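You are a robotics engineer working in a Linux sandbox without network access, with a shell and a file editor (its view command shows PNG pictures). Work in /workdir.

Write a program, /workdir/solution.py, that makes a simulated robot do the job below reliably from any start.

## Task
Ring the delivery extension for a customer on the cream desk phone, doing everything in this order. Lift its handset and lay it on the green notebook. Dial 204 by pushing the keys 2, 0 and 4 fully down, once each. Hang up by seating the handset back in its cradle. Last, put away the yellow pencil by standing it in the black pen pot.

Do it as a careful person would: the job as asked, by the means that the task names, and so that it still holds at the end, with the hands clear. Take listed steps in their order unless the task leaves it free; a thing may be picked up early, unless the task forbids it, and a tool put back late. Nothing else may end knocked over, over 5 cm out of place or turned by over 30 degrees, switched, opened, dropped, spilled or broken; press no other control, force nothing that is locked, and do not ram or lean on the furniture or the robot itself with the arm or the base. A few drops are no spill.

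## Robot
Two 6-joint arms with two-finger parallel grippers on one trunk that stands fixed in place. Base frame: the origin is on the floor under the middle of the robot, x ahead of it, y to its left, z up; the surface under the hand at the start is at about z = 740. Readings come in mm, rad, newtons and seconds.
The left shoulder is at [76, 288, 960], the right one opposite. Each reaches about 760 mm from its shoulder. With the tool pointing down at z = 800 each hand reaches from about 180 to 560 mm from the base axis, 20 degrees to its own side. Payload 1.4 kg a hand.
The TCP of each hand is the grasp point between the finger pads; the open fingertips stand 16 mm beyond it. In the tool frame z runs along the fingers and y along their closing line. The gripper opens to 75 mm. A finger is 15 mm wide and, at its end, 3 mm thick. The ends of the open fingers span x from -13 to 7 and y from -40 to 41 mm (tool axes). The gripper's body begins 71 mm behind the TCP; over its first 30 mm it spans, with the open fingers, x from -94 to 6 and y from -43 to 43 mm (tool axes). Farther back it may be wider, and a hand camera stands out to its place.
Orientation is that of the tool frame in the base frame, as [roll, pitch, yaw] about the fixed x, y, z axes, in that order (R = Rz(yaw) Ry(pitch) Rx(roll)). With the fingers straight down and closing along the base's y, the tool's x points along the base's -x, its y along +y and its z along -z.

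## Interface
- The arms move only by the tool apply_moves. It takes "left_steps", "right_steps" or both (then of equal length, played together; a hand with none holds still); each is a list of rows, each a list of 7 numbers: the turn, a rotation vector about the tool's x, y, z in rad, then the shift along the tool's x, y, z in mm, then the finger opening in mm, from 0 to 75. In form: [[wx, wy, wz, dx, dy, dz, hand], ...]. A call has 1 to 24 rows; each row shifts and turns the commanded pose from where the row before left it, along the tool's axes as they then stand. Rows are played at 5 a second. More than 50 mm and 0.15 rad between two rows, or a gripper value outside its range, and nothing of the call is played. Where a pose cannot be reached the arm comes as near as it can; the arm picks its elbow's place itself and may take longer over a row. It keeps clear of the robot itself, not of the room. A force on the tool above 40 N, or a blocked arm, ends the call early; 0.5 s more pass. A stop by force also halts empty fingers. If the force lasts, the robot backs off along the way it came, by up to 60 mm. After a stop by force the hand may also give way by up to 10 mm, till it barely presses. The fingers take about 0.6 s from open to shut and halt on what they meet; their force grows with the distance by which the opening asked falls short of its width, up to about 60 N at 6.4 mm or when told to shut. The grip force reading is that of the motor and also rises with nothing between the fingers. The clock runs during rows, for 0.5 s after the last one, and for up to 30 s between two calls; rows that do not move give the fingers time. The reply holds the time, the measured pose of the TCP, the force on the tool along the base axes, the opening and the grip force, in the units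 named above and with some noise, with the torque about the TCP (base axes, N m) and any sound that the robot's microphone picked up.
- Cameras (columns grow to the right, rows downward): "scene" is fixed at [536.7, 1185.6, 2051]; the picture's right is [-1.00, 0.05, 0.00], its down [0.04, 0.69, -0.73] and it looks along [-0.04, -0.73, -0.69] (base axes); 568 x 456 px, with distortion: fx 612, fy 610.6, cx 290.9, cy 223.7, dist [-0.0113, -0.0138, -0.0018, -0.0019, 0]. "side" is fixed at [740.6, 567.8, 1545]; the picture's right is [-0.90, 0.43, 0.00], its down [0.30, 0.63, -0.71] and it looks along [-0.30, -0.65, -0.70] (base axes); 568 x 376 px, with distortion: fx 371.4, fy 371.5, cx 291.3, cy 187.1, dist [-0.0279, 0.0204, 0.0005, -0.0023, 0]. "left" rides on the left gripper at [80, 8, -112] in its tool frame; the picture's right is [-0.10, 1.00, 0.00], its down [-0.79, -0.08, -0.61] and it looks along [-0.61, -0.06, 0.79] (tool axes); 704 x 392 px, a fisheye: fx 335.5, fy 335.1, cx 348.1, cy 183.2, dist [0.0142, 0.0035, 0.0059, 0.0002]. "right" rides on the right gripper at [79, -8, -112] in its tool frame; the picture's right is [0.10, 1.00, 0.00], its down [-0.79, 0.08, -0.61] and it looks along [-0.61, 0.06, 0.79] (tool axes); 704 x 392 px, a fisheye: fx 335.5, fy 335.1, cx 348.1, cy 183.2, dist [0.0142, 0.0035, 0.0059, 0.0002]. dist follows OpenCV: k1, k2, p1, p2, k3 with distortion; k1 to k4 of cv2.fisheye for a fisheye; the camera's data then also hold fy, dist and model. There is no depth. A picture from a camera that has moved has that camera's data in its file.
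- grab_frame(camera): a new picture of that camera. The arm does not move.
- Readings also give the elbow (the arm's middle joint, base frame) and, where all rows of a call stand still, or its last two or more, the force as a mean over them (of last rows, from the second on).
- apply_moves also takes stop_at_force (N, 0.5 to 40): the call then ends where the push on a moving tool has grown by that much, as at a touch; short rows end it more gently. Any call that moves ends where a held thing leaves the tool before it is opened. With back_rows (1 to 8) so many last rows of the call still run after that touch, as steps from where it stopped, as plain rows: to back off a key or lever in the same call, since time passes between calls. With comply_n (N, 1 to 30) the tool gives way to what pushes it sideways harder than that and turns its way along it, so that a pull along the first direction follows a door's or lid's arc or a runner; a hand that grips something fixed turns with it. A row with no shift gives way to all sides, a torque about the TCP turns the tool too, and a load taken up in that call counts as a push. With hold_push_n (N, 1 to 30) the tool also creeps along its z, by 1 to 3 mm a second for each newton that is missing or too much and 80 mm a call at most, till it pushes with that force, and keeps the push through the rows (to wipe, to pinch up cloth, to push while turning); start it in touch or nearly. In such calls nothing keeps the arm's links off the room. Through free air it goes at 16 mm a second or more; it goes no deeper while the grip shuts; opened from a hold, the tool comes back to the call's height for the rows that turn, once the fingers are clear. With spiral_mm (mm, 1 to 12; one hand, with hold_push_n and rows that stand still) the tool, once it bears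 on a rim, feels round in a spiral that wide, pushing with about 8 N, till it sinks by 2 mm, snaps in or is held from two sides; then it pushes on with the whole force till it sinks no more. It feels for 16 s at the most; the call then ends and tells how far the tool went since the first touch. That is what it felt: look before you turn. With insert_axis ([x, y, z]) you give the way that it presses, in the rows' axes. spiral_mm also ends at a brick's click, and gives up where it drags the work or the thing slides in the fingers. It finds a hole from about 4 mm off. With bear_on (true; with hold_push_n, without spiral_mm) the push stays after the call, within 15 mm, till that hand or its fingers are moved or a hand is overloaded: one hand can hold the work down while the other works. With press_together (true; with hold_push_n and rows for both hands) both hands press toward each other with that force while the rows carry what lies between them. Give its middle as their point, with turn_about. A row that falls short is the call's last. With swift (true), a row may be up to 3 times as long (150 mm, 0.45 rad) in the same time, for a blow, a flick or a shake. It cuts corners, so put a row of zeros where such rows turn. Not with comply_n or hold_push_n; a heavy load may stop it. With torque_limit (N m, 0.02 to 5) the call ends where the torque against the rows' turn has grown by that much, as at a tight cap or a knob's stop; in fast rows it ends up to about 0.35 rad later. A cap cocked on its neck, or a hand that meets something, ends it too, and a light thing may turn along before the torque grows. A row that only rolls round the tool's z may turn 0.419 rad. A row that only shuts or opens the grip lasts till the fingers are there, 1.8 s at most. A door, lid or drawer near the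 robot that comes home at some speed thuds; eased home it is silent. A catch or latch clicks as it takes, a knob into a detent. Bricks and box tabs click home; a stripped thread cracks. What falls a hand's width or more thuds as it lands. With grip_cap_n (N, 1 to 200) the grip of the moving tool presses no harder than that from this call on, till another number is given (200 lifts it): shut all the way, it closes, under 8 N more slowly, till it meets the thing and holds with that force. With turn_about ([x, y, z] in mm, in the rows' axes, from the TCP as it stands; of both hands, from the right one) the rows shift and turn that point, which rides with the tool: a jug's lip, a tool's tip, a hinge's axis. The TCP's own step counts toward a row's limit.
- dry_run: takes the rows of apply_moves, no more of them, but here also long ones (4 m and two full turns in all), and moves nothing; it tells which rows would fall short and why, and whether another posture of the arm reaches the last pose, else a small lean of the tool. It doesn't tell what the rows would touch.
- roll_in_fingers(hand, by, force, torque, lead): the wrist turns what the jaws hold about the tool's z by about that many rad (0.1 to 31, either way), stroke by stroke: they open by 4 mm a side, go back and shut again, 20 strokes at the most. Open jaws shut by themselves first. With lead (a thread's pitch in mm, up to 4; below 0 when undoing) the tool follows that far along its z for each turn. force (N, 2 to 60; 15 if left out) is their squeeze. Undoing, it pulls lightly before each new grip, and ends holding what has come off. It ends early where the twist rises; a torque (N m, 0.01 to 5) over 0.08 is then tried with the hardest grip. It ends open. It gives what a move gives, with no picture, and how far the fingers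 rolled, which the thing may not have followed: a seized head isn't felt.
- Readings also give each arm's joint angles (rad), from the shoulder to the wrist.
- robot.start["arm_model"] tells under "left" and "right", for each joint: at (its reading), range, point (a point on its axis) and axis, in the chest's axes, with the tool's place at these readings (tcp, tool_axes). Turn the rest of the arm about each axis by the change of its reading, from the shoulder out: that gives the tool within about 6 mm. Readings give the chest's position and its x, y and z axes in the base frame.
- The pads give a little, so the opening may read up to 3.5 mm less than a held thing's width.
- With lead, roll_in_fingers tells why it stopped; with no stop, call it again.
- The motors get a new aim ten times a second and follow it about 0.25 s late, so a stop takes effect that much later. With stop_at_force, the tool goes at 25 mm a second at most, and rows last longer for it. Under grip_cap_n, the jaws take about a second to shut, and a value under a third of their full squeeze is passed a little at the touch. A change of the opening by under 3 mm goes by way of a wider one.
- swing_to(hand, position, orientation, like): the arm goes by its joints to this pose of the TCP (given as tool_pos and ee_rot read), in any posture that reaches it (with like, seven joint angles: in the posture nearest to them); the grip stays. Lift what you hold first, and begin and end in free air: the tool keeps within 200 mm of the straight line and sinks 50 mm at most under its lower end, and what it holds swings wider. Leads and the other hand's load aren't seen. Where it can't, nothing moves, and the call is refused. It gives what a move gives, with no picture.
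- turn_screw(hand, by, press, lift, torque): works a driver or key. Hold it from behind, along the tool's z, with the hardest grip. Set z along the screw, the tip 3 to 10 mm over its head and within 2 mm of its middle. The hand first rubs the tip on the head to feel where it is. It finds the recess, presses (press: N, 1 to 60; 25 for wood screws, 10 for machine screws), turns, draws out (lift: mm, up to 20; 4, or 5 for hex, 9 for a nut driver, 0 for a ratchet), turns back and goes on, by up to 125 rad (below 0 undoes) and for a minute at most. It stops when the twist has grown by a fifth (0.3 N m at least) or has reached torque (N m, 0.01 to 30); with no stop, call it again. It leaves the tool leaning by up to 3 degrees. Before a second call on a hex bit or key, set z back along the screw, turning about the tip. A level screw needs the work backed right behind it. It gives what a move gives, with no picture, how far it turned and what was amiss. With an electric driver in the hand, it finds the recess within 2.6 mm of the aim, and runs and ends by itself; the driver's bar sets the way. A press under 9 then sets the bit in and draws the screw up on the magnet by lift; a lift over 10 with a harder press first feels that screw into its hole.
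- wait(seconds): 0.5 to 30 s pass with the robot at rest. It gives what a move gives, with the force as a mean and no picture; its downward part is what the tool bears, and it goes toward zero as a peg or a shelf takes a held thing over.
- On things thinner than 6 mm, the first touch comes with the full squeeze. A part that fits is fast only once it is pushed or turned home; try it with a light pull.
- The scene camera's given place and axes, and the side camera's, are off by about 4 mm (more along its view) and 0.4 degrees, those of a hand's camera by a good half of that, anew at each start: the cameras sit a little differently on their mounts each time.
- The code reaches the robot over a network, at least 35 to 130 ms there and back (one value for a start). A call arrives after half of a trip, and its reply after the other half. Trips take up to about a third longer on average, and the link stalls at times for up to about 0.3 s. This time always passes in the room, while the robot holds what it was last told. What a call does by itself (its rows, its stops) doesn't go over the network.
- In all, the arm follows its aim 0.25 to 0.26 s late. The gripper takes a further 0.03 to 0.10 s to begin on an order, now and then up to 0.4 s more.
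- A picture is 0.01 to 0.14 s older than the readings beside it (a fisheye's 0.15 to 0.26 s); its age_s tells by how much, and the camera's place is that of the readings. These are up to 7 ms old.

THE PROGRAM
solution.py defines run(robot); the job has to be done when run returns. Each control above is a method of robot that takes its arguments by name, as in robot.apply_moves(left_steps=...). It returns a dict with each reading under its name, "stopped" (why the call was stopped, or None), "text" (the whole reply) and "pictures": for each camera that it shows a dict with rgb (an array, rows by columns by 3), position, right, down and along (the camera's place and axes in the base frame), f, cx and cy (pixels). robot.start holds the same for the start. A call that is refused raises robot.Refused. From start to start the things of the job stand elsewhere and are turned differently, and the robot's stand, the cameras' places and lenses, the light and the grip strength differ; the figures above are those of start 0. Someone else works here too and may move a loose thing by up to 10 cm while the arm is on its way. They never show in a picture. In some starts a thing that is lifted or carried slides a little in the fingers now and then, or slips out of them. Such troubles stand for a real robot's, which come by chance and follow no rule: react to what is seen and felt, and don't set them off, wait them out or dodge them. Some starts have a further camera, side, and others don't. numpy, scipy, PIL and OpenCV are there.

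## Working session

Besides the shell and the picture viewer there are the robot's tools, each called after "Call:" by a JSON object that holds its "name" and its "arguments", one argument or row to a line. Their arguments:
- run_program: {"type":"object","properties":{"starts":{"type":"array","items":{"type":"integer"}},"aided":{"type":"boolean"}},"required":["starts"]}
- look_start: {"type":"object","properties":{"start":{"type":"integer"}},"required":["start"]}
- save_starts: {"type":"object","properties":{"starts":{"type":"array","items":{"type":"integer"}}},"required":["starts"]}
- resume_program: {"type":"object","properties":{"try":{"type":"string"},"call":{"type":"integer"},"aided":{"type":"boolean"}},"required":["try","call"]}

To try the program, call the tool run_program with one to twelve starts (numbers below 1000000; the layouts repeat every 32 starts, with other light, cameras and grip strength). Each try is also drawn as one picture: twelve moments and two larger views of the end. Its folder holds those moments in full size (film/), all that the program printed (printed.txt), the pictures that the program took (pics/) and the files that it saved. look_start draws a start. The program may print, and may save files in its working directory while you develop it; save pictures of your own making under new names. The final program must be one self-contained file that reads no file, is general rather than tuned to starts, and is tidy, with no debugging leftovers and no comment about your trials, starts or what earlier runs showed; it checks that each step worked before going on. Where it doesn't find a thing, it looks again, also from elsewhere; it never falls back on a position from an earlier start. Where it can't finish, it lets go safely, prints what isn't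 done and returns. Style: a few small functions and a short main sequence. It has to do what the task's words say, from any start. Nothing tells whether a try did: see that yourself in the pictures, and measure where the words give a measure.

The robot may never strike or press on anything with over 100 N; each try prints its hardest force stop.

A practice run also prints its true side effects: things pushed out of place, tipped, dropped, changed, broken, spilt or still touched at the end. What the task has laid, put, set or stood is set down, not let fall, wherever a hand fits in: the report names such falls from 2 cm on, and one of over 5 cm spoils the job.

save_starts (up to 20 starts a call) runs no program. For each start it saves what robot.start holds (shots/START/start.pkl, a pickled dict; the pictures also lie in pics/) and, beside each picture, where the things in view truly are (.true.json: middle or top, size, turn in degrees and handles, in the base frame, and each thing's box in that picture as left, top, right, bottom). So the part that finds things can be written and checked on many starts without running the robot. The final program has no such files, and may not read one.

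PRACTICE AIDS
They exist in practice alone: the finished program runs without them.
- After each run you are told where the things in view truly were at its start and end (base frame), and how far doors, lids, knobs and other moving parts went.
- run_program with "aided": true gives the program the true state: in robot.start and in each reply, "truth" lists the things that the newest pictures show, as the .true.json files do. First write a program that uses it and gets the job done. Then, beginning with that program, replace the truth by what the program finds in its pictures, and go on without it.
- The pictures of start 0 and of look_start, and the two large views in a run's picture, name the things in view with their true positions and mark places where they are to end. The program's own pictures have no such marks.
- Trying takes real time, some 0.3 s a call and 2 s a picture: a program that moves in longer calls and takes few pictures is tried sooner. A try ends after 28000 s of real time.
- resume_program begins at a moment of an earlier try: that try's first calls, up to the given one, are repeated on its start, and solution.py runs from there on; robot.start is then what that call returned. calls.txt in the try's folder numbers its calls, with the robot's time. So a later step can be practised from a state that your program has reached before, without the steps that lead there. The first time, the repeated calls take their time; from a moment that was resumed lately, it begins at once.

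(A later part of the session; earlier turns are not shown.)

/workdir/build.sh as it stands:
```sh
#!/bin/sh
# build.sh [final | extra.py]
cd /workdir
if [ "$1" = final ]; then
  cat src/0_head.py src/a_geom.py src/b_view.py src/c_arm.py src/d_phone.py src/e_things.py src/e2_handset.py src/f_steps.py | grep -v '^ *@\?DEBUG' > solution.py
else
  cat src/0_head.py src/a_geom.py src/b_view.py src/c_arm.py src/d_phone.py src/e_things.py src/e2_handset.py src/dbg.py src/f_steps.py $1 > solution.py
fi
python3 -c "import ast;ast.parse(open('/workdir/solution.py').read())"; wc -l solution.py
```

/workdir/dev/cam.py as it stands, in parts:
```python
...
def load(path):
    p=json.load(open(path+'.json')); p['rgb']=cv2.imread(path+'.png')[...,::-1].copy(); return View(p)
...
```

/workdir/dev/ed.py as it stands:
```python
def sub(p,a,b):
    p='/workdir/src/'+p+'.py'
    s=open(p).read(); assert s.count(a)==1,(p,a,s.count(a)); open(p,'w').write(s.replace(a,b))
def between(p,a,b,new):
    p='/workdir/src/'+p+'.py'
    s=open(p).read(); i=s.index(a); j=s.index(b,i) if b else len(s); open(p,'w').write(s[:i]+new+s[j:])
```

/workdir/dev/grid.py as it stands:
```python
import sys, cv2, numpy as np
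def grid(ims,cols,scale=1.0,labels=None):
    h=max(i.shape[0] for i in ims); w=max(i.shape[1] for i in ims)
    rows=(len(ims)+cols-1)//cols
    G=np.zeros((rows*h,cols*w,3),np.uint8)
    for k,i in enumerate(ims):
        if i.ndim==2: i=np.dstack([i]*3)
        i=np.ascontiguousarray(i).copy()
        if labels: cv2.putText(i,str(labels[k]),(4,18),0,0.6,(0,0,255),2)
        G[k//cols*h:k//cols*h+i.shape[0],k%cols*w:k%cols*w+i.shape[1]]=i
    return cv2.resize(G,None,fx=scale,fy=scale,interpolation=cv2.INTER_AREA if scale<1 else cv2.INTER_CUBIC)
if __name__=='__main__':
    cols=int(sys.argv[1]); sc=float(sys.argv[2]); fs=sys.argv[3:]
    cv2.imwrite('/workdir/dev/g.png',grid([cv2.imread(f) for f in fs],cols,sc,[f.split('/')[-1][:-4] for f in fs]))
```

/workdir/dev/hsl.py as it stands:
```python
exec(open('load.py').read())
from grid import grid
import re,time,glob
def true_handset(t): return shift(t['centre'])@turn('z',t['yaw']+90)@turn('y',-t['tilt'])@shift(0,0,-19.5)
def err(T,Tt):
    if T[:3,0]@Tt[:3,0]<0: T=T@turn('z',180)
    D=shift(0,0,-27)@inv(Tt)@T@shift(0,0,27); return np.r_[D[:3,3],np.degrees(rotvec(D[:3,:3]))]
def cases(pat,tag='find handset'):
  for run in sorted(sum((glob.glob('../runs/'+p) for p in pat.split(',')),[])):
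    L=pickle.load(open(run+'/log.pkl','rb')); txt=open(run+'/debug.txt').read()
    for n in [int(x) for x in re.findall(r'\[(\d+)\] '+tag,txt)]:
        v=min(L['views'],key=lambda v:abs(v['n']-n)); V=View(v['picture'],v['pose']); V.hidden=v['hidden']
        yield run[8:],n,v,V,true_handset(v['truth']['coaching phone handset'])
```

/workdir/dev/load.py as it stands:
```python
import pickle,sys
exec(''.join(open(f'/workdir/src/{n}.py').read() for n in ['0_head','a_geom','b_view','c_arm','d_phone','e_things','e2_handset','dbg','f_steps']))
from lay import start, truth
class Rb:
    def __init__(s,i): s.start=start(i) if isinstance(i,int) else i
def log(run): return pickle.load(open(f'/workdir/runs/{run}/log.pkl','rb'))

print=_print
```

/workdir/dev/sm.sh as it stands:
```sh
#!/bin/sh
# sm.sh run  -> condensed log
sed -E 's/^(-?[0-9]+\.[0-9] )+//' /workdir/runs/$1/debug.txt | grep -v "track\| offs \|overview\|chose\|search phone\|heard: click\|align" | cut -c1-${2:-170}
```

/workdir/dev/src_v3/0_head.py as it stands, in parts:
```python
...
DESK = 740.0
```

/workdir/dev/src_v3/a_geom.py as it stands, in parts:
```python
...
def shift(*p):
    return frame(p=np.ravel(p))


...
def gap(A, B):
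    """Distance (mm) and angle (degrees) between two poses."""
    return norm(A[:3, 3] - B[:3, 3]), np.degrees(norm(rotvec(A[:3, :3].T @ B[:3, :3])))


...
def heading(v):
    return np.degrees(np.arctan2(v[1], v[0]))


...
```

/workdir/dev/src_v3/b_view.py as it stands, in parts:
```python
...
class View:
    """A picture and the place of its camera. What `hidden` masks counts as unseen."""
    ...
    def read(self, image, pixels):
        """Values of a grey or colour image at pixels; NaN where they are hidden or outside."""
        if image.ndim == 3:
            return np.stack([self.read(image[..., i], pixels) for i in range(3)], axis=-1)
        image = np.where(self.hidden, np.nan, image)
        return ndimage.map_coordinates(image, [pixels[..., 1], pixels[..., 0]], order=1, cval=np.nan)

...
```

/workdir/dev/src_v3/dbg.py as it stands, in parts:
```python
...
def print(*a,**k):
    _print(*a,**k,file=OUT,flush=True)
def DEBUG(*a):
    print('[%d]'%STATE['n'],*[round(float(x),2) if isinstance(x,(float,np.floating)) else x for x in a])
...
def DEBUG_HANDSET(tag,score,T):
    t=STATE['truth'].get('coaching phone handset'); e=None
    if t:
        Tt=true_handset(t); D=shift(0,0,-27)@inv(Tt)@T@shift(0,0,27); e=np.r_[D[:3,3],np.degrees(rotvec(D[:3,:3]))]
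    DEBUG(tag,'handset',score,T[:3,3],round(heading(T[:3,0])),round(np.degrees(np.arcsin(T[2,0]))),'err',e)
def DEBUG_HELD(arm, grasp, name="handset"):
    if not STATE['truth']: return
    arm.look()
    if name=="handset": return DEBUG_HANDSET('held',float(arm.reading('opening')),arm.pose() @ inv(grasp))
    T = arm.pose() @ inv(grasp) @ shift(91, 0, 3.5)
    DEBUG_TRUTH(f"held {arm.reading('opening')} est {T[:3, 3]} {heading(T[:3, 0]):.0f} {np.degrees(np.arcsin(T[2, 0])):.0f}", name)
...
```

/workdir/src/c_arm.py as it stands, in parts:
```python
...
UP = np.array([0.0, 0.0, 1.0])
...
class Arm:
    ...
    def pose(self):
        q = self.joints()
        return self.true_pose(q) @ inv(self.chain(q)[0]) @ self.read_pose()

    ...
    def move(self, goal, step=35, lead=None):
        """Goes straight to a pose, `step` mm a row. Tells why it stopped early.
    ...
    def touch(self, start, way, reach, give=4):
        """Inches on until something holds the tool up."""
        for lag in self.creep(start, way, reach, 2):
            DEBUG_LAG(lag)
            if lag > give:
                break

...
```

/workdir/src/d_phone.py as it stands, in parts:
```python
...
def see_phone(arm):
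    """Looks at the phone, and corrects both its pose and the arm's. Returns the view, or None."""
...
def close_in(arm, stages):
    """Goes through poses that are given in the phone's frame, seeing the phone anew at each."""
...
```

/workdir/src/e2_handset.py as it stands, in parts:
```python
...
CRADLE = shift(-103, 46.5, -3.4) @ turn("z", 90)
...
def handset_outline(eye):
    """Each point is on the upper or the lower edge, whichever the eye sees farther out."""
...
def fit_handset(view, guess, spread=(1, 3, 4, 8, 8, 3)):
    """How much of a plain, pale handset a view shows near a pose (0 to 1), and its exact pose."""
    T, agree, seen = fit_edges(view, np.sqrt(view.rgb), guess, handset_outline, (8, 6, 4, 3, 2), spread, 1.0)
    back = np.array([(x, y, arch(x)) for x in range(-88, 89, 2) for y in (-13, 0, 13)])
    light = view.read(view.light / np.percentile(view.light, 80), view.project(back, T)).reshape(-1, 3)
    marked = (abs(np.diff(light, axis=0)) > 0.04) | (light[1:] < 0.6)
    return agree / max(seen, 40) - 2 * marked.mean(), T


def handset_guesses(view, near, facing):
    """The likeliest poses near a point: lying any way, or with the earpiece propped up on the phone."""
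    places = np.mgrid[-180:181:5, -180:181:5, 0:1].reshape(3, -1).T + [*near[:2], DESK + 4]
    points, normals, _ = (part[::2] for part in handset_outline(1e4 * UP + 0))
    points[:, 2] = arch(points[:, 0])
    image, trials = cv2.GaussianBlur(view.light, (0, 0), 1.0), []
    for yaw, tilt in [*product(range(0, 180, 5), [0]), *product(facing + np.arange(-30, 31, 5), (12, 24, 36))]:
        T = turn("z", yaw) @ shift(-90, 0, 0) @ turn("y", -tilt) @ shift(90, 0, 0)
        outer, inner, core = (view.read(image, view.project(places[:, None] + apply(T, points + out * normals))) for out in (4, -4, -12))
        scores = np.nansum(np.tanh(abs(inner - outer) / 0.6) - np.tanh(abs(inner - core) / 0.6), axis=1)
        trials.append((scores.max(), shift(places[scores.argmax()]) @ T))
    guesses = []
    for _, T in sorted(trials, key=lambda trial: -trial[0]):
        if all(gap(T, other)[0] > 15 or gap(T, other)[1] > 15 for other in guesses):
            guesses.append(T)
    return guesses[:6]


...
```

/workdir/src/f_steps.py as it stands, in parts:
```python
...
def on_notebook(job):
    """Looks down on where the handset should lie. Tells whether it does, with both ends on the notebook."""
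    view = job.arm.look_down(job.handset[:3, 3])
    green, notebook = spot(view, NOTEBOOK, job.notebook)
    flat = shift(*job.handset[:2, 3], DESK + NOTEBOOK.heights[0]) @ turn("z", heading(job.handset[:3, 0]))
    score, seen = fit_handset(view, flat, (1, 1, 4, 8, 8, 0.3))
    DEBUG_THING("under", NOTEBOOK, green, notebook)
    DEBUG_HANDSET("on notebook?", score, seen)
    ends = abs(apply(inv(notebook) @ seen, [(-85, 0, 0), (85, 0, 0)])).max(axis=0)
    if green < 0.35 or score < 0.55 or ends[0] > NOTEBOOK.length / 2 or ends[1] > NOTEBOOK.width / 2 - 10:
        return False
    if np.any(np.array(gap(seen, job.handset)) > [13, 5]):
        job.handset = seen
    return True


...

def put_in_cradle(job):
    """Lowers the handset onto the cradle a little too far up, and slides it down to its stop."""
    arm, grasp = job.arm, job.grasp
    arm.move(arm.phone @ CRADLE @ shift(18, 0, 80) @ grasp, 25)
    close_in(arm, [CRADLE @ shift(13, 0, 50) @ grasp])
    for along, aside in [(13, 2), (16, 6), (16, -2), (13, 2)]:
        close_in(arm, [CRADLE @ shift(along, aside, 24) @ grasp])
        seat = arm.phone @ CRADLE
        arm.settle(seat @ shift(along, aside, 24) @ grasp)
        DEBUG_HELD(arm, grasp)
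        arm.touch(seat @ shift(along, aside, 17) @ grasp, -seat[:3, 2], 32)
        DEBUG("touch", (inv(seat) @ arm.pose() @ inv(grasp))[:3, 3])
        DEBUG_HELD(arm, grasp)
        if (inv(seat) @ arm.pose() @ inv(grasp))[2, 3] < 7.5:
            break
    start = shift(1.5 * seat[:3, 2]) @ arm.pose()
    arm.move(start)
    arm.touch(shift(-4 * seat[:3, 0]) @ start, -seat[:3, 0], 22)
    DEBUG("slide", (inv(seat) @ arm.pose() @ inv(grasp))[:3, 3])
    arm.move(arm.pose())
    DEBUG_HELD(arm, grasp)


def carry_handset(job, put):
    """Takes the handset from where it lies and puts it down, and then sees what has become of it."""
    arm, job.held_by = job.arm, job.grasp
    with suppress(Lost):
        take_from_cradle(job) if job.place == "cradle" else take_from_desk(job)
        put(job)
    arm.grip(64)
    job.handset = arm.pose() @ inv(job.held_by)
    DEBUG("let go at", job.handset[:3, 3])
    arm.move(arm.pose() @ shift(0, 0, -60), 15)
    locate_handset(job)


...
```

```bash
cd /workdir && for r in runs/016*; do echo "== $r"; cat $r/printed.txt | head -5; dev/sm.sh $(basename $r) 150 | grep -i "=====\|slip\|fell\|search\|place\|odd\|near handset\|seated\|display\|Not done\|!\|on notebook" | grep -v "get_ready\|ring$"; done
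```

```text
== runs/016_start108
[23] ===== lay_handset
[83] on notebook? handset 0.76 [447.1 152.  753. ] -10 0 err [ 4.9 -3.2  0.5 -0.2  0.4  0.1]
[83] place notebook
[173] ===== hang_up
[177] on notebook? handset 0.81 [439.1 150.8 753. ] -10 0 err [-2.7 -5.6  0.5 -0.4  0.4 -0.3]
[177] place notebook
[181] near handset 0.71 [442.9 152.5 755.1] -10 2 err [-0.3 -3.3  2.6 -0.4 -1.6 -0.2]
[184] near handset 0.74 [443.6 156.1 752.8] -10 0 err [ 0.4 -0.   0.3  0.5 -0.4 -0. ]
[192] FORCED SLIP 0.15 [476.7 148.4 863.2]
[194] fell handset ([491.0, 164.0, 772.0], -102.0, 0)
[201] on notebook? handset 0.41 [483.3 154.5 753. ] -11 0 err [ -5.6 -10.8   0.5  -0.   -0.    1. ]
[210] search handset 0.8 [495.4 159.7 748.7] 167 2 err [  6.3  -3.3  -3.8   3.5  -0.3 179.1]
[213] on notebook? handset 0.71 [495.6 160.4 753. ] -12 -1 err [ 5.7 -2.7  0.5  0.2  1.  -0.5]
[213] place astray
[213] display 1.0
[219] odd grasp [[0.26, 0.0, -0.97], [0.0, 0.0, 27.0]]
[223] near handset 0.57 [496.4 162.7 754.2] -13 -1 err [ 6.  -0.4  1.7  0.6  1.  -0.7]
[227] near handset 0.65 [496.7 163.6 753.1] -13 -1 err [ 6.   0.5  0.6  0.6  0.9 -0.8]
[262] on notebook? handset 0.81 [434.9 151.7 753. ] -10 -1 err [ 5.  -3.3  0.5 -0.4  0.8 -0.3]
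[262] place notebook
[268] near handset 0.8 [437.3 152.1 755.3] -11 0 err [ 6.8 -2.8  2.8  0.2 -0.2 -0.7]
[272] near handset 0.75 [437.7 154.1 752.3] -11 -2 err [ 7.8 -0.6 -0.2 -0.4  1.9 -0.8]
[329] seated? True 0.74 0.27 rough 0.89 [np.float64(0.74), np.float64(0.4)]
[330] display -0.0
[330] ===== stow_pencil
== runs/016_start109
[23] ===== lay_handset
[59] FORCED SLIP 0.45 [554.6 120.4 888.1]
[61] fell handset ([525.0, 107.0, 788.0], -107.0, 9)
[68] on notebook? handset 0.48 [569.5 118.5 753. ] -4 0 err [ 37.5  24.1 -21.5   0.9   9.   12.9]
[77] search handset 0.84 [523.2 110.5 765.4] -19 8 err [-5.7  1.4 -2.5  3.   1.4 -1.7]
[80] on notebook? handset 0.61 [527.1 106.5 753. ] -20 -1 err [  1.2   0.2 -15.8  -0.3   9.8  -3. ]
[80] place astray
[86] odd grasp [[0.26, 0.0, -0.97], [0.0, 0.0, 27.0]]
[90] near handset 0.8 [517.  110.6 770.5] -19 11 err [-12.2  -0.4   3.5   3.3  -1.8  -1.4]
[94] near handset 0.79 [519.6 111.3 767.9] -18 10 err [-10.1   0.5   0.6   4.2  -1.4  -1.2]
[133] on notebook? handset 0.76 [414.8 163.9 752.9] -5 0 err [-4.8  8.7  0.4 -0.3  0.  -0.5]
[133] place notebook
[216] ===== hang_up
[220] on notebook? handset 0.76 [414.3 162.5 752.9] -5 0 err [-5.3  7.2  0.4 -0.1 -0.1 -0.6]
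[220] place notebook
[226] near handset 0.76 [410.4 159.8 754.9] -4 3 err [-10.5   4.3   2.3  -0.1  -3.3  -0.3]
[230] near handset 0.72 [410.5 160.2 753.2] -4 2 err [-9.8  3.9  0.7  1.4 -2.1 -0.2]
[281] seated? True 0.76 0.33 rough 0.72 [np.float64(0.76), np.float64(0.68)]
[282] display 0.22
[282] ===== stow_pencil
== runs/016_start110
[24] ===== lay_handset
[84] on notebook? handset 0.94 [439.9 142.3 753. ] 47 0 err [-3.3  0.1  0.5 -0.9  0.2 -0.3]
[84] place notebook
[175] ===== hang_up
[179] on notebook? handset 0.96 [439.1 140.8 753. ] 46 0 err [-5.1 -0.4  0.5 -0.8 -0.  -0.5]
[179] place notebook
[185] near handset 0.73 [441.7 143.1 755. ] 47 2 err [-2.7 -1.2  2.5  0.1 -2.5 -0.4]
[188] near handset 0.72 [440.8 144.  753.4] 47 0 err [-1.5 -0.4  0.9  1.2  0.1 -0.4]
[194] FORCED SLIP 0.6 [578.2 114.3 887.9]
[196] fell handset ([612.0, 135.0, 763.0], -60.0, 2)
[203] on notebook? handset 0.39 [597.2 119.  753. ] 16 0 err [-20.3  -6.6  10.2  -0.1   1.9 -14.3]
[212] search handset 0.84 [616.6 133.6 739.7] 30 2 err [ 2.5 -3.8 -3.9  0.5  0.1  0.3]
[215] on notebook? handset 0.44 [612.8 132.9 753. ] 29 -1 err [ 0.8 -2.1  9.4 -0.3  3.2 -1.3]
[215] place astray
[215] display 1.0
[221] odd grasp [[0.5, 0.0, -0.87], [-15.0, 0.0, 27.0]]
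[225] near handset 0.88 [614.4 134.7 739. ] 30 3 err [ 0.5 -2.4 -4.5  2.  -1.2  0.4]
[228] near handset 0.65 [613.7 136.4 742.3] 30 3 err [ 1.  -0.  -1.3  0.8 -0.9  0.1]
[268] on notebook? handset 0.93 [439.2 138.2 753.1] 46 0 err [-2.7 -1.9 -3.3 -9.3  9.1  0.6]
[268] place notebook
[273] near handset 0.78 [437.7 139.9 757.4] 46 0 err [-1.7 -0.3  1.  -8.1  9.3  0.2]
[276] near handset 0.71 [437.3 140.4 756.2] 46 0 err [-1.8  0.2 -0.2 -7.8  9.4  0.1]
[339] seated? True 0.68 0.67 rough 0.9 [np.float64(0.68), np.float64(0.42)]
[340] display 0.04
[340] ===== stow_pencil
== runs/016_start111
[20] ===== lay_handset
[55] FORCED SLIP 0.6 [509.4  60.6 871.5]
[57] fell handset ([540.0, 23.0, 768.0], -115.0, 5)
[64] on notebook? handset 0.68 [534.6  53.7 753. ] -7 0 err [-16.8  25.6   6.    0.6   4.9  18.2]
[73] search handset 0.78 [553.2   3.5 722.5] 156 -7 err [  15.   -11.9  -27.6    3.9   -0.8 -178.7]
[76] on notebook? handset 0.32 [558.3   8.5 753. ] -27 -1 err [23.9 -5.1  2.4 -0.8  5.5 -2. ]
[76] place astray
[82] odd grasp [[0.5, 0.0, -0.87], [-15.0, 0.0, 27.0]]
[86] near handset 0.53 [554.2   5.8 721.7] -25 7 err [ 15.3  -9.5 -28.4  -0.2  -1.7   0.3]
[90] near handset 0.4 [553.    4.5 728. ] -27 -2 err [ 19.6 -11.  -22.3  -0.8   7.4  -1.8]
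[118] on notebook? handset 0.37 [397.  104.6 753. ] -9 -1 err [17.4  0.1  0.5  0.3  0.6  0.4]
[127] search handset 0.88 [381.2 103.5 749.3] 169 4 err [  3.6  -3.   -3.2   6.1   0.9 177.8]
[130] on notebook? handset 0.89 [381.2 105.7 752.9] -10 -2 err [ 2.5 -0.7  0.4 -1.   2.4 -1.4]
[130] place notebook
[215] ===== hang_up
[219] on notebook? handset 0.87 [379.9 104.4 752.9] -11 -2 err [ 1.4 -1.9  0.4 -1.3  2.5 -1.6]
[219] place notebook
[224] near handset 0.82 [382.1 105.3 755. ] -10 -1 err [ 2.6 -1.6  2.5  0.4  0.7 -0.8]
[227] near handset 0.65 [382.1 106.1 752.4] -10 -2 err [ 3.  -0.8 -0.1  0.7  1.5 -0.9]
[281] seated? True 0.81 2.51 rough 0.58 [np.float64(0.81), np.float64(0.14)]
[282] display -0.09
[282] ===== stow_pencil
== runs/016_start112
[23] ===== lay_handset
[80] on notebook? handset 0.79 [415.7 137.8 753. ] -11 0 err [-0.8 -2.3  0.5 -0.1  0.1  0. ]
[80] place notebook
[166] ===== hang_up
[170] on notebook? handset 0.77 [414.2 135.8 753. ] -11 0 err [-1.9 -4.4  0.5 -0.4  0.1 -0.3]
[170] place notebook
[174] near handset 0.77 [416.4 137.3 755.9] -11 3 err [-1.6 -2.9  3.4  0.3 -3.3 -0.1]
[178] near handset 0.76 [416.8 139.3 753.5] -11 2 err [-0.8 -1.   1.   0.4 -1.7  0.2]
[187] FORCED SLIP 0.6 [536.1  82.2 892.5]
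[189] fell handset ([515.0, 88.0, 768.0], -111.0, 5)
[196] on notebook? handset 0.17 [558.8  73.9 753. ] -8 0 err [46.8  2.4  0.4  0.7  4.9 13.3]
[205] search handset 0.81 [513.2  83.8 745.8] 158 5 err [  2.4  -4.7  -3.   15.   -0.3 178.6]
[208] on notebook? handset 0.61 [514.6  86.9 753. ] -20 -1 err [ 1.6 -1.6  4.4  0.8  6.1  0.8]
[208] place astray
[208] display 1.0
[214] odd grasp [[0.26, 0.0, -0.97], [0.0, 0.0, 27.0]]
[218] near handset 0.82 [514.7  84.4 748. ] -22 -7 err [ 4.9 -3.7 -1.1  0.5 12.  -1. ]
[221] near handset 0.85 [513.9  86.7 748.2] -21 -5 err [ 2.6 -1.7 -0.6  0.2 10.4 -0.4]
[256] on notebook? handset 0.77 [412.  131.5 753. ] -14 0 err [-1.2 -2.9  0.5 -0.1  0.3 -0.1]
[256] place notebook
[260] near handset 0.75 [414.5 131.2 756.4] -14 3 err [-0.1 -2.7  3.8  0.2 -2.7 -0.1]
[264] near handset 0.78 [408.4 135.1 753.2] -14 1 err [-6.2 -1.   0.7  1.5 -1.1  0. ]
[366] seated? True 0.74 0.57 rough 0.84 [np.float64(0.74), np.float64(0.5)]
[367] display -0.09
[367] ===== stow_pencil
== runs/016_start113
[26] ===== lay_handset
[59] FORCED SLIP 0.45 [581.8 -16.4 891.5]
[61] fell handset ([593.0, -12.0, 768.0], -176.0, 27)
[71] seated? False -0.1 1.04 rough -0.12 [np.float64(-0.1), np.float64(-0.27)]
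[76] on notebook? handset 0.27 [599.6 -26.3 753. ] -34 0 err [18.6  5.7 -3.5 12.  25.1 51.4]
[85] search handset 0.78 [601.3 -18.8 746.8] 95 1 err [  8.6  -3.6  -8.2  41.6 -37.  165.6]
[88] on notebook? handset 0.25 [595.8 -15.1 753. ] -84 0 err [ 8.4  2.5  1.7  0.7 27.   2.2]
[88] place astray
[94] odd grasp [[0.5, 0.0, -0.87], [-15.0, 0.0, 27.0]]
[100] near handset 0.71 [602.2 -16.7 751.6] -86 -1 err [ 9.  -2.7 -3.  24.8 28.  -6.1]
[105] near handset 0.65 [602.4 -16.9 751.1] -87 0 err [ 8.2 -2.4 -3.2 24.4 26.4 -6.8]
[144] on notebook? handset 0.82 [457.2 -30.  753.1] -57 0 err [-0.1 -5.3  0.6 -0.7  0.1 -0.3]
[144] place notebook
[168] on notebook? handset 0.81 [456.3 -30.3 753. ] -57 0 err [-0.1 -6.6  0.5 -0.   0.4 -0.5]
[168] place notebook
[175] near handset 0.75 [464.5 -31.7 756.5] -57 3 err [ 3.7 -0.4  4.  -0.4 -3.4 -0. ]
[182] near handset 0.71 [464.1 -32.  753.7] -57 0 err [ 5.3 -0.7  1.2 -0.5 -0.1 -0.2]
[297] seated? True 0.7 0.45 rough 0.69 [np.float64(0.7), np.float64(0.49)]
[298] display 0.02
[358] on notebook? handset 0.82 [459.4 -26.5 753. ] -56 0 err [-2.8  0.3  0.5 -0.5  0.4 -0. ]
[358] place notebook
[435] ===== hang_up
[439] on notebook? handset 0.81 [456.7 -29.2 753. ] -56 0 err [-2.1 -3.4  0.5 -0.5  0.2 -0.5]
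[439] place notebook
[443] near handset 0.75 [462.5 -31.  754.4] -56 1 err [ 1.9  0.2  1.9 -0.2 -1.2 -0.1]
[449] near handset 0.81 [464.8 -29.4 753.9] -56 0 err [ 2.3  2.3  1.4  1.3 -0.3 -0.1]
[518] seated? True 0.8 0.62 rough 0.91 [np.float64(0.8), np.float64(0.31)]
[519] display 0.23
[519] ===== stow_pencil
```

```bash
cd /workdir && dev/sm.sh 016_start113 150 | awk -F'[][]' '$2>=144 && $2<=300'; echo; dev/sm.sh 016_start112 150 | awk -F'[][]' '$2>=264 && $2<=367'
```

```text
[144] under green notebook 0.62 ([467.0, -29.0], 108) ([474.0, -28.0, 746.0], -162.0, 0)
[144] on notebook? handset 0.82 [457.2 -30.  753.1] -57 0 err [-0.1 -5.3  0.6 -0.7  0.1 -0.3]
[144] place notebook
[144] ===== ring
[161] text height 12.02
[168] under green notebook 0.61 ([463.0, -31.0], 108) ([474.0, -28.0, 746.0], -162.0, 0)
[168] on notebook? handset 0.81 [456.3 -30.3 753. ] -57 0 err [-0.1 -6.6  0.5 -0.   0.4 -0.5]
[168] place notebook
[175] near handset 0.75 [464.5 -31.7 756.5] -57 3 err [ 3.7 -0.4  4.  -0.4 -3.4 -0. ]
[182] near handset 0.71 [464.1 -32.  753.7] -57 0 err [ 5.3 -0.7  1.2 -0.5 -0.1 -0.2]
[186] take 41.6
[188] held handset 41.6 [464.6 -32.2 752.9] -56 0 err [ 5.  -0.   0.4 -0.1  0.   0.6]
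[211] held handset 41.6 [686.  -10.3 872. ] 1 50 err [ 8.  -0.4 -1.1  0.1 -0.2  0.3]
[219] touch [18.9 -1.3  7.6]
[221] held handset 41.6 [702.  -13.7 864.4] 0 51 err [ 9.2  3.4 -2.5  0.8 -0.   0.9]
[228] held handset 41.6 [688.9  -5.1 873. ] 0 50 err [ 9.4  1.9 -1.1  0.  -0.2  0.2]
[235] touch [14.6  5.2  9.3]
[237] held handset 41.6 [699.7  -5.5 862.1] -1 50 err [ 8.   2.3 -2.1  1.2 -0.5 -0.1]
[251] held handset 41.6 [693.7 -15.  879.5] -1 51 err [ 8.6  1.4 -1.2  0.6 -0.6  0.9]
[258] touch [21.2 -3.6  9.4]
[260] held handset 41.6 [706.4 -15.5 865.6] -2 51 err [ 8.4  2.8 -2.4  1.  -0.6  0.2]
[268] held handset 41.6 [690.  -10.5 869.3] -1 50 err [ 7.1 -1.2 -0.9  0.1  0.2  0.2]
[276] touch [19.3 -1.5  7.9]
[278] held handset 41.6 [706.8 -14.7 864.4] -1 51 err [ 8.4  3.  -2.9  0.3  0.   0.5]
[287] slide [ 5.9 -2.2  9.6]
[290] held handset 41.6 [698.2 -14.3 855. ] -1 52 err [ 8.9  1.6 -1.7 -0.2  0.   0.9]
[291] let go at [702.1 -16.8 861.8]
[297] seated? True 0.7 0.45 rough 0.69 [np.float64(0.7), np.float64(0.49)]
[297] seat handset 0.7 [700.2 -14.  842.5] -1 50 err [ 0.8  0.4 -2.3 -0.8  0.1 -0.8]
[298] display 0.02
[298] text height 11.64

[264] near handset 0.78 [408.4 135.1 753.2] -14 1 err [-6.2 -1.   0.7  1.5 -1.1  0. ]
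[268] take 41.5
[270] held handset 41.5 [415.4 131.4 763.3] -14 0 err [ 2.7 -0.9  9.8 -0.2 -0.2 -0.4]
[283] held handset 41.5 [691.1  40.7 868.9] -1 50 err [ 5.2  0.8  9.7  0.4 -1.2  0.3]
[289] touch [21.4 -2.2 11.4]
[291] held handset 41.5 [705.4  37.2 867.9] 0 51 err [ 3.7  2.3  8.1  0.  -0.9  0.8]
[302] held handset 41.5 [692.7  45.6 872.4] 0 50 err [ 3.9  0.6  9.   0.4 -0.4  0.6]
[310] touch [24.1  2.5  8.3]
[312] held handset 41.5 [709.7  41.9 867.8] -1 51 err [ 3.9  2.   7.8  0.2 -0.9  0.3]
[323] held handset 41.5 [694.5  36.5 871.7] -2 50 err [ 4.5  2.   8.7 -0.1 -1.1  0.1]
[325] touch [20.3 -3.9 20.7]
[327] held handset 41.5 [700.1  34.5 872.5] -2 50 err [ 4.   1.8  7.5  0.7 -1.1  0.5]
[336] held handset 41.5 [694.4  42.7 870.3] -2 50 err [ 5.6  2.   9.8  0.2 -1.1  0.2]
[342] touch [17.4  0.3 11.2]
[344] held handset 41.5 [706.9  39.5 865.3] -2 51 err [ 4.4  2.1  8.  -0.5 -0.8  0.2]
[355] slide [ 1.1  0.1 13.5]
[358] held handset 41.5 [695.1  41.1 854.3] -2 51 err [ 4.5 -0.3  9.3 -0.4 -1.3  0.3]
[359] let go at [698.3  39.5 859.7]
[366] seated? True 0.74 0.57 rough 0.84 [np.float64(0.74), np.float64(0.5)]
[366] seat handset 0.74 [702.5  38.6 842.7] -2 50 err [ 1.1 -2.8 -2.5 -0.   0.1  0. ]
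[367] display -0.09
[367] text height 11.32
[367] ===== stow_pencil
```

```bash
cd /workdir/dev && cat > t1.py <<'EOF'
exec(open('hsl.py').read())
L=log('016_start112')
print([m for m in L['moves'] if 258<=m[0]<=270])
for i in range(262,270):
    n,k,o=L['log'][i]; print(i+1,n,len(k.get('left_steps',[])),o.get('left_tool_pos'),o.get('left_wrist_force'),o.get('left_opening'),o['stopped'])
ims=[]
for run,n in [('016_start112',264),('016_start112',270),('016_start113',161),('016_start110',273)]:
    L=log(run); v=min(L['views'],key=lambda v:abs(v['n']-n)); ims.append(v['picture']['rgb'][...,::-1])
cv2.imwrite('g.png',grid(ims,2,1))
EOF
python3 t1.py; cd ..; for r in runs/016*; do grep -h -A2 "touch \[" $r/debug.txt | sed -E 's/^(-?[0-9]+\.[0-9] )+//' | grep -B2 "held handset.* 5[012] err" | grep "touch\|held" | head -2; done
```

```text
[(258, 1.8, 0.4), (261, 3.5, 0.7), (262, 1.5, 0.2), (265, 2.0, 0.3), (266, 1.5, 0.3), (267, 1.1, 0.4)]
263 wait 0 [395.9, 131.5, 860.4] [-0.7, -0.2, 1.9] 71.7 None
264 grab_frame 0 None None None None
265 apply_moves 6 [413.8, 127.3, 795.2] [-6.1, 1.6, 2.2] 71.7 None
266 apply_moves 2 [413.8, 127.5, 793.1] [-2.0, -0.3, 2.0] 71.7 None
267 apply_moves 2 [413.9, 126.4, 793.9] [-2.4, 1.4, 0.4] 71.7 None
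268 apply_moves 3 [413.8, 125.9, 794.1] [-3.2, 1.6, -0.4] 41.5 None
269 wait 0 [413.7, 125.9, 793.9] [-3.1, 1.8, 0.0] 41.5 None
270 grab_frame 0 None None None None
[307] touch [21.5 -0.4  1.1]
[309] held handset 41.7 [763.7  90.2 862.2] 0 51 err [ 9.7  2.4 -1.6  0.4 -0.8  0.5]
[262] touch [20.6 -0.9  2.2]
[264] held handset 41.8 [708.   81.4 861.5] 1 51 err [-6.8 -5.2  1.3 -1.3 -1.2 -0.3]
[312] touch [21.5 -0.6 -1.5]
[314] held handset 41.6 [765.3  89.2 860.3] 1 51 err [-2.1  2.6 -4.5 -1.4 -1.  -0.3]
[262] touch [10.8 -0.4 -1.1]
[264] held handset 41.6 [750.6 -16.5 852.1] -1 50 err [ 6.  -2.2 -1.4 -0.5  1.9 -0.6]
[289] touch [21.4 -2.2 11.4]
[291] held handset 41.5 [705.4  37.2 867.9] 0 51 err [ 3.7  2.3  8.1  0.  -0.9  0.8]
[219] touch [18.9 -1.3  7.6]
[221] held handset 41.6 [702.  -13.7 864.4] 0 51 err [ 9.2  3.4 -2.5  0.8 -0.   0.9]
```

View /workdir/dev/g.png

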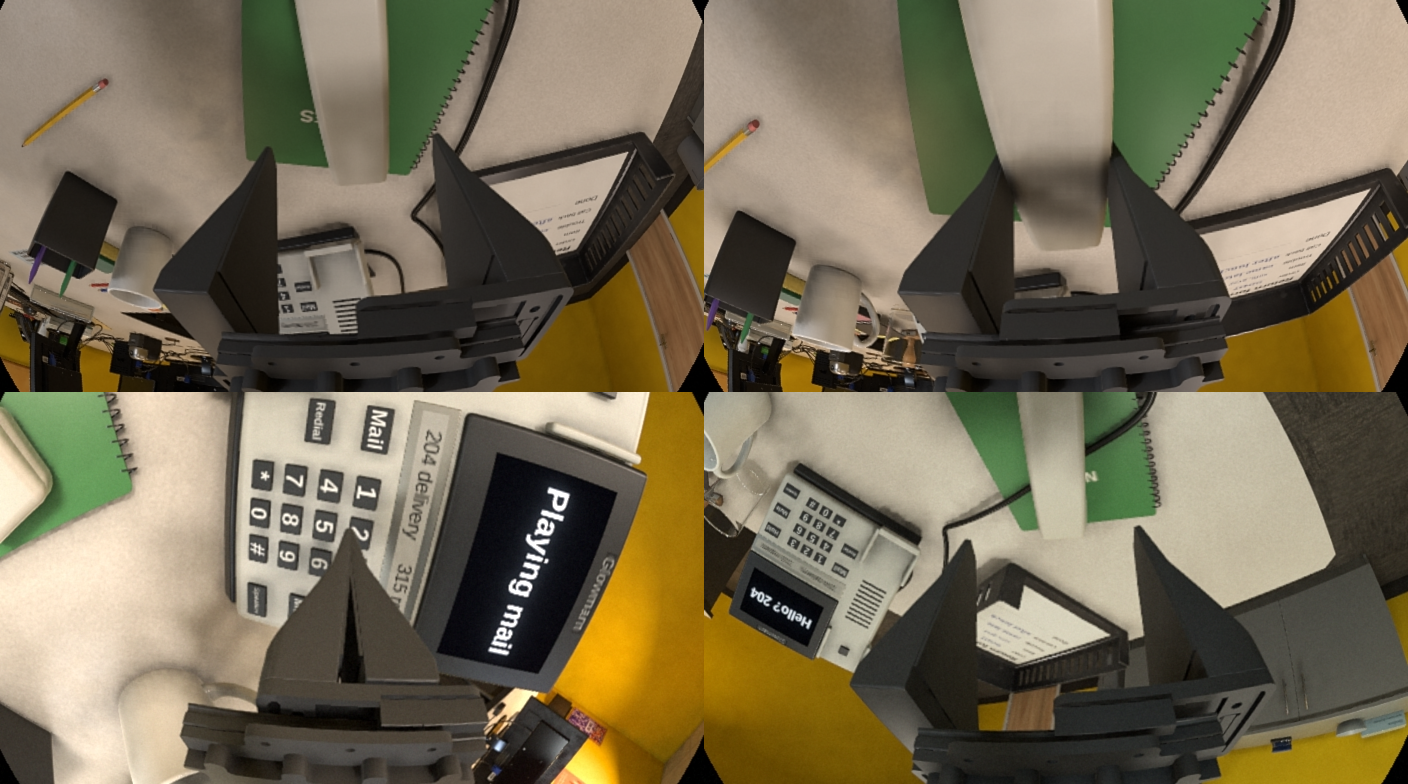

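```bash
cd /workdir && python3 - <<'EOF'
import sys; sys.path.insert(0,'dev')
from ed import *
sub('f_steps','''    if np.any(np.array(gap(seen, job.handset)) > [13, 5]):
        job.handset = seen
    return True''','''    job.handset = seen if np.any(np.array(gap(seen, flat)) > [13, 5]) else flat
    return True''')
between('f_steps','def put_in_cradle(job):','def carry_handset(job, put):','''def put_in_cradle(job):
    """Lowers the handset between the cradle's walls a little too far up, and slides it down to its stop."""
    arm, grasp = job.arm, job.grasp
    arm.move(arm.phone @ CRADLE @ shift(18, 0, 80) @ grasp, 25)
    close_in(arm, [CRADLE @ shift(13, 3, height) @ grasp for height in (50, 24)])
    seat, aside, height = arm.phone @ CRADLE, 3, 15
    DEBUG_HELD(arm, grasp)
    for _ in range(5):
        arm.touch(seat @ shift(13, aside, height + 2) @ grasp, -seat[:3, 2], height + 17)
        see_phone(arm)
        seat = arm.phone @ CRADLE
        _, off, height = (inv(seat) @ arm.pose() @ inv(grasp))[:3, 3]
        DEBUG("touch", (inv(seat) @ arm.pose() @ inv(grasp))[:3, 3], "yaw", heading((inv(seat) @ arm.pose() @ inv(grasp))[:3, 0]))
        DEBUG_HANDSET("down", 0, arm.pose() @ inv(grasp))
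        if height < 5 or abs(off) < 1.2:
            break
        aside = -0.3 * off
    start = shift(1.5 * seat[:3, 2]) @ arm.pose()
    arm.move(start)
    arm.touch(shift(-4 * seat[:3, 0]) @ start, -seat[:3, 0], 22)
    DEBUG("slide", (inv(seat) @ arm.pose() @ inv(grasp))[:3, 3])
    arm.move(arm.pose())
    DEBUG_HELD(arm, grasp)


''')
EOF
./build.sh; sed -n '/^def search_handset/,$p' src/e2_handset.py
```

```text
1204 solution.py
def search_handset(arm, last):
    """The handset's likeliest pose in views from three sides, taken where it was last and then farther afield."""
    facing = heading(-arm.phone[:3, 2])
    for offset in [(-40, 0, 0), (-180, 0, 0), (-60, 160, 0), (-60, -160, 0)]:
        point = apply(shift(*last[:2, 3], DESK + 20) @ turn("z", facing), offset)
        views = [arm.look_down(point, aside=aside) for aside in (-28, 0, 28)]
        trials = []
        for guess in [T for view in views for T in handset_guesses(view, point, facing)]:
            best, second, _ = sorted((fit_handset(view, guess) for view in views), key=lambda fit: -fit[0])
            trials.append(((best[0] + second[0]) / 2, best[1]))
        score, T = max(trials, key=lambda trial: trial[0])
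        DEBUG_HANDSET("search", score, T)
        if score > 0.55:
            return T if T[:3, 0] @ (last @ turn("z", -15))[:3, 0] > 0 else T @ turn("z", 180)
    raise Unfinished("the handset was not found")
```

```bash
cd /workdir/dev && cat > t2.py <<'EOF'
exec(open('hsl.py').read()); DEBUG=lambda *a:0
for run in sorted(glob.glob('../runs/016*')):
    L=pickle.load(open(run+'/log.pkl','rb')); txt=open(run+'/debug.txt').read()
    for n in [int(x) for x in re.findall(r'\[(\d+)\] search handset',txt)]:
        vs=[v for v in L['views'] if v['n']<=n][-3:]; views=[]
        for v in vs:
            V=View(v['picture'],v['pose']); V.hidden=v['hidden']; views.append(V)
        Tt=true_handset(vs[-1]['truth']['coaching phone handset']); facing=heading(-vs[0]['phone'][:3,2])
        point=Tt[:3,3]+[-30,10,0]
        t=time.time(); trials=[]
        for guess in [T for view in views for T in handset_guesses(view, point, facing)]:
            fits=sorted((fit_handset(view, guess) for view in views), key=lambda fit: -fit[0])
            trials.append(((fits[0][0]+fits[1][0])/2,fits))
        trials.sort(key=lambda t:-t[0]); print(run[8:],n,'%.0fs'%(time.time()-t),Tt[:3,3])
        for s,fits in trials[:3]: print('  %.2f'%s,*['%.2f %s'%(a,err(T,Tt)[:3]) for a,T in fits])
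EOF
python3 t2.py
```

```text
016_start108 210 13s [491.  164.  752.5]
  0.80 0.88 [ 6.2 -3.3 -3.8] 0.71 [ 7.5 -5.3 -6.8] 0.69 [ 6.1 -4.9 -0.5]
  0.80 0.88 [ 6.3 -3.4 -3.9] 0.71 [ 7.7 -5.4 -6.4] 0.69 [ 6.3 -4.9 -0.8]
  0.79 0.88 [ 6.3 -3.1 -3.3] 0.69 [ 6.1 -4.9 -0.5] 0.66 [ 7.2 -5.2 -7.1]
016_start109 77 11s [527.9 106.1 768.7]
  0.85 0.90 [-5.7  1.4 -2.5] 0.79 [-5.4  2.1 -5.7] 0.76 [-4.5  0.9 -2.4]
  0.83 0.90 [-5.7  1.4 -2.3] 0.76 [-4.6  0.9 -1.8] 0.44 [-5.7 -1.6 -6.4]
  0.74 0.76 [ 30.1  -5.5 -31.3] 0.73 [ 28.1  -5.6 -21.3] 0.39 [ 31.9   2.  -27.4]
016_start110 212 9s [612.6 135.3 743.5]
  0.89 0.89 [ 2.3 -3.2 -2.9] 0.89 [ 23.8 -19.1 -38.6] 0.72 [-2.3 -1.  -2.9]
  0.85 0.93 [ 2.5 -3.8 -4. ] 0.77 [ 7.6 -5.2 -8.5] 0.72 [-2.3 -0.8 -2.7]
  0.53 0.62 [-104.3  152.3    4.3] 0.45 [-106.3  165.4   22.7] 0.12 [-100.8  156.3    5. ]
016_start111 73 10s [541.5  22.3 748.6]
  0.79 0.86 [ 26.  -12.1 -28.6] 0.72 [ 5.2 -8.  -7.3] 0.49 [11.2 -5.5 -2.5]
  0.75 0.78 [ 15.2 -12.  -27.8] 0.72 [ 5.2 -8.  -7.3] 0.51 [11.3 -5.7 -2.9]
  0.74 0.78 [ 15.3 -12.  -28.1] 0.71 [ 4.9 -7.8 -7.2] 0.50 [ 1.1 -6.7 -6.6]
016_start111 127 9s [380.  107.  752.5]
  0.88 0.90 [ 3.7 -3.1 -3.3] 0.85 [ 2.  -3.2  7.6] 0.85 [0.3 1.8 2.9]
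  0.88 0.90 [ 3.6 -3.  -3.2] 0.85 [0.3 1.4 2.3] 0.82 [-11.5  -2.8   5.6]
  0.88 0.90 [ 3.6 -3.  -3.2] 0.85 [0.3 1.4 2.3] 0.82 [-11.5  -2.8   5.6]
016_start112 205 9s [516.6  87.4 748.6]
  0.81 0.87 [ 2.4 -4.7 -3. ] 0.74 [ 1.1 -4.6  0.2] 0.71 [ 1.3 -1.3 -3.1]
  0.65 0.66 [ 3.  -5.8 -0.5] 0.63 [1.3 0.3 0.5] 0.58 [ 1.7 -4.2  3.2]
  0.61 0.66 [ 3.1 -5.8 -0.6] 0.55 [ 1.7 -4.   4.2] 0.45 [ 1.6 -2.  -0.3]
016_start113 85 9s [593.6 -20.8 750.6]
  0.77 0.79 [ 8.8 -4.2 -7.4] 0.76 [ 6.8 -4.1 -6.3] 0.53 [ 8.  -5.8 -4.7]
  0.77 0.79 [ 8.8 -4.2 -7.4] 0.76 [ 6.8 -4.1 -6.3] 0.53 [ 8.  -5.8 -4.7]
  0.76 0.82 [ 8.6 -3.7 -8.2] 0.69 [ 7.2 -4.7 -5.6] 0.53 [ 7.9 -5.6 -5. ]
```

```bash
cd /workdir && python3 - <<'EOF'
import sys; sys.path.insert(0,'dev')
from ed import *
sub('e2_handset','''    return agree / max(seen, 40) - 2 * marked.mean(), T
''','''    sunk = T[2, 3] < DESK - 12
    return agree / max(seen, 40) - 2 * marked.mean() - 0.5 * sunk, T
''')
sub('e2_handset','handset_outline(1e4 * UP + 0)','handset_outline(1e4 * UP)')
EOF
cd dev && python3 t2.py | grep -A1 "^016" | grep -v "^--"; cd ..; ./build.sh
```

```text
016_start108 210 12s [491.  164.  752.5]
  0.80 0.88 [ 6.2 -3.3 -3.8] 0.71 [ 7.5 -5.3 -6.8] 0.69 [ 6.1 -4.9 -0.5]
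016_start109 77 13s [527.9 106.1 768.7]
  0.85 0.90 [-5.7  1.4 -2.5] 0.79 [-5.4  2.1 -5.7] 0.76 [-4.5  0.9 -2.4]
016_start110 212 10s [612.6 135.3 743.5]
  0.85 0.93 [ 2.5 -3.8 -4. ] 0.77 [ 7.6 -5.2 -8.5] 0.72 [-2.3 -0.8 -2.7]
016_start111 73 10s [541.5  22.3 748.6]
  0.69 0.69 [-5.4 -4.6 -5. ] 0.69 [-5.3 -6.7 -8.2] 0.68 [  0.8  -9.8 -18. ]
016_start111 127 10s [380.  107.  752.5]
  0.88 0.90 [ 3.7 -3.1 -3.3] 0.85 [ 2.  -3.2  7.6] 0.85 [0.3 1.8 2.9]
016_start112 205 10s [516.6  87.4 748.6]
  0.81 0.87 [ 2.4 -4.7 -3. ] 0.74 [ 1.1 -4.6  0.2] 0.71 [ 1.3 -1.3 -3.1]
016_start113 85 10s [593.6 -20.8 750.6]
  0.77 0.79 [ 8.8 -4.2 -7.4] 0.76 [ 6.8 -4.1 -6.3] 0.53 [ 8.  -5.8 -4.7]
1205 solution.py
```

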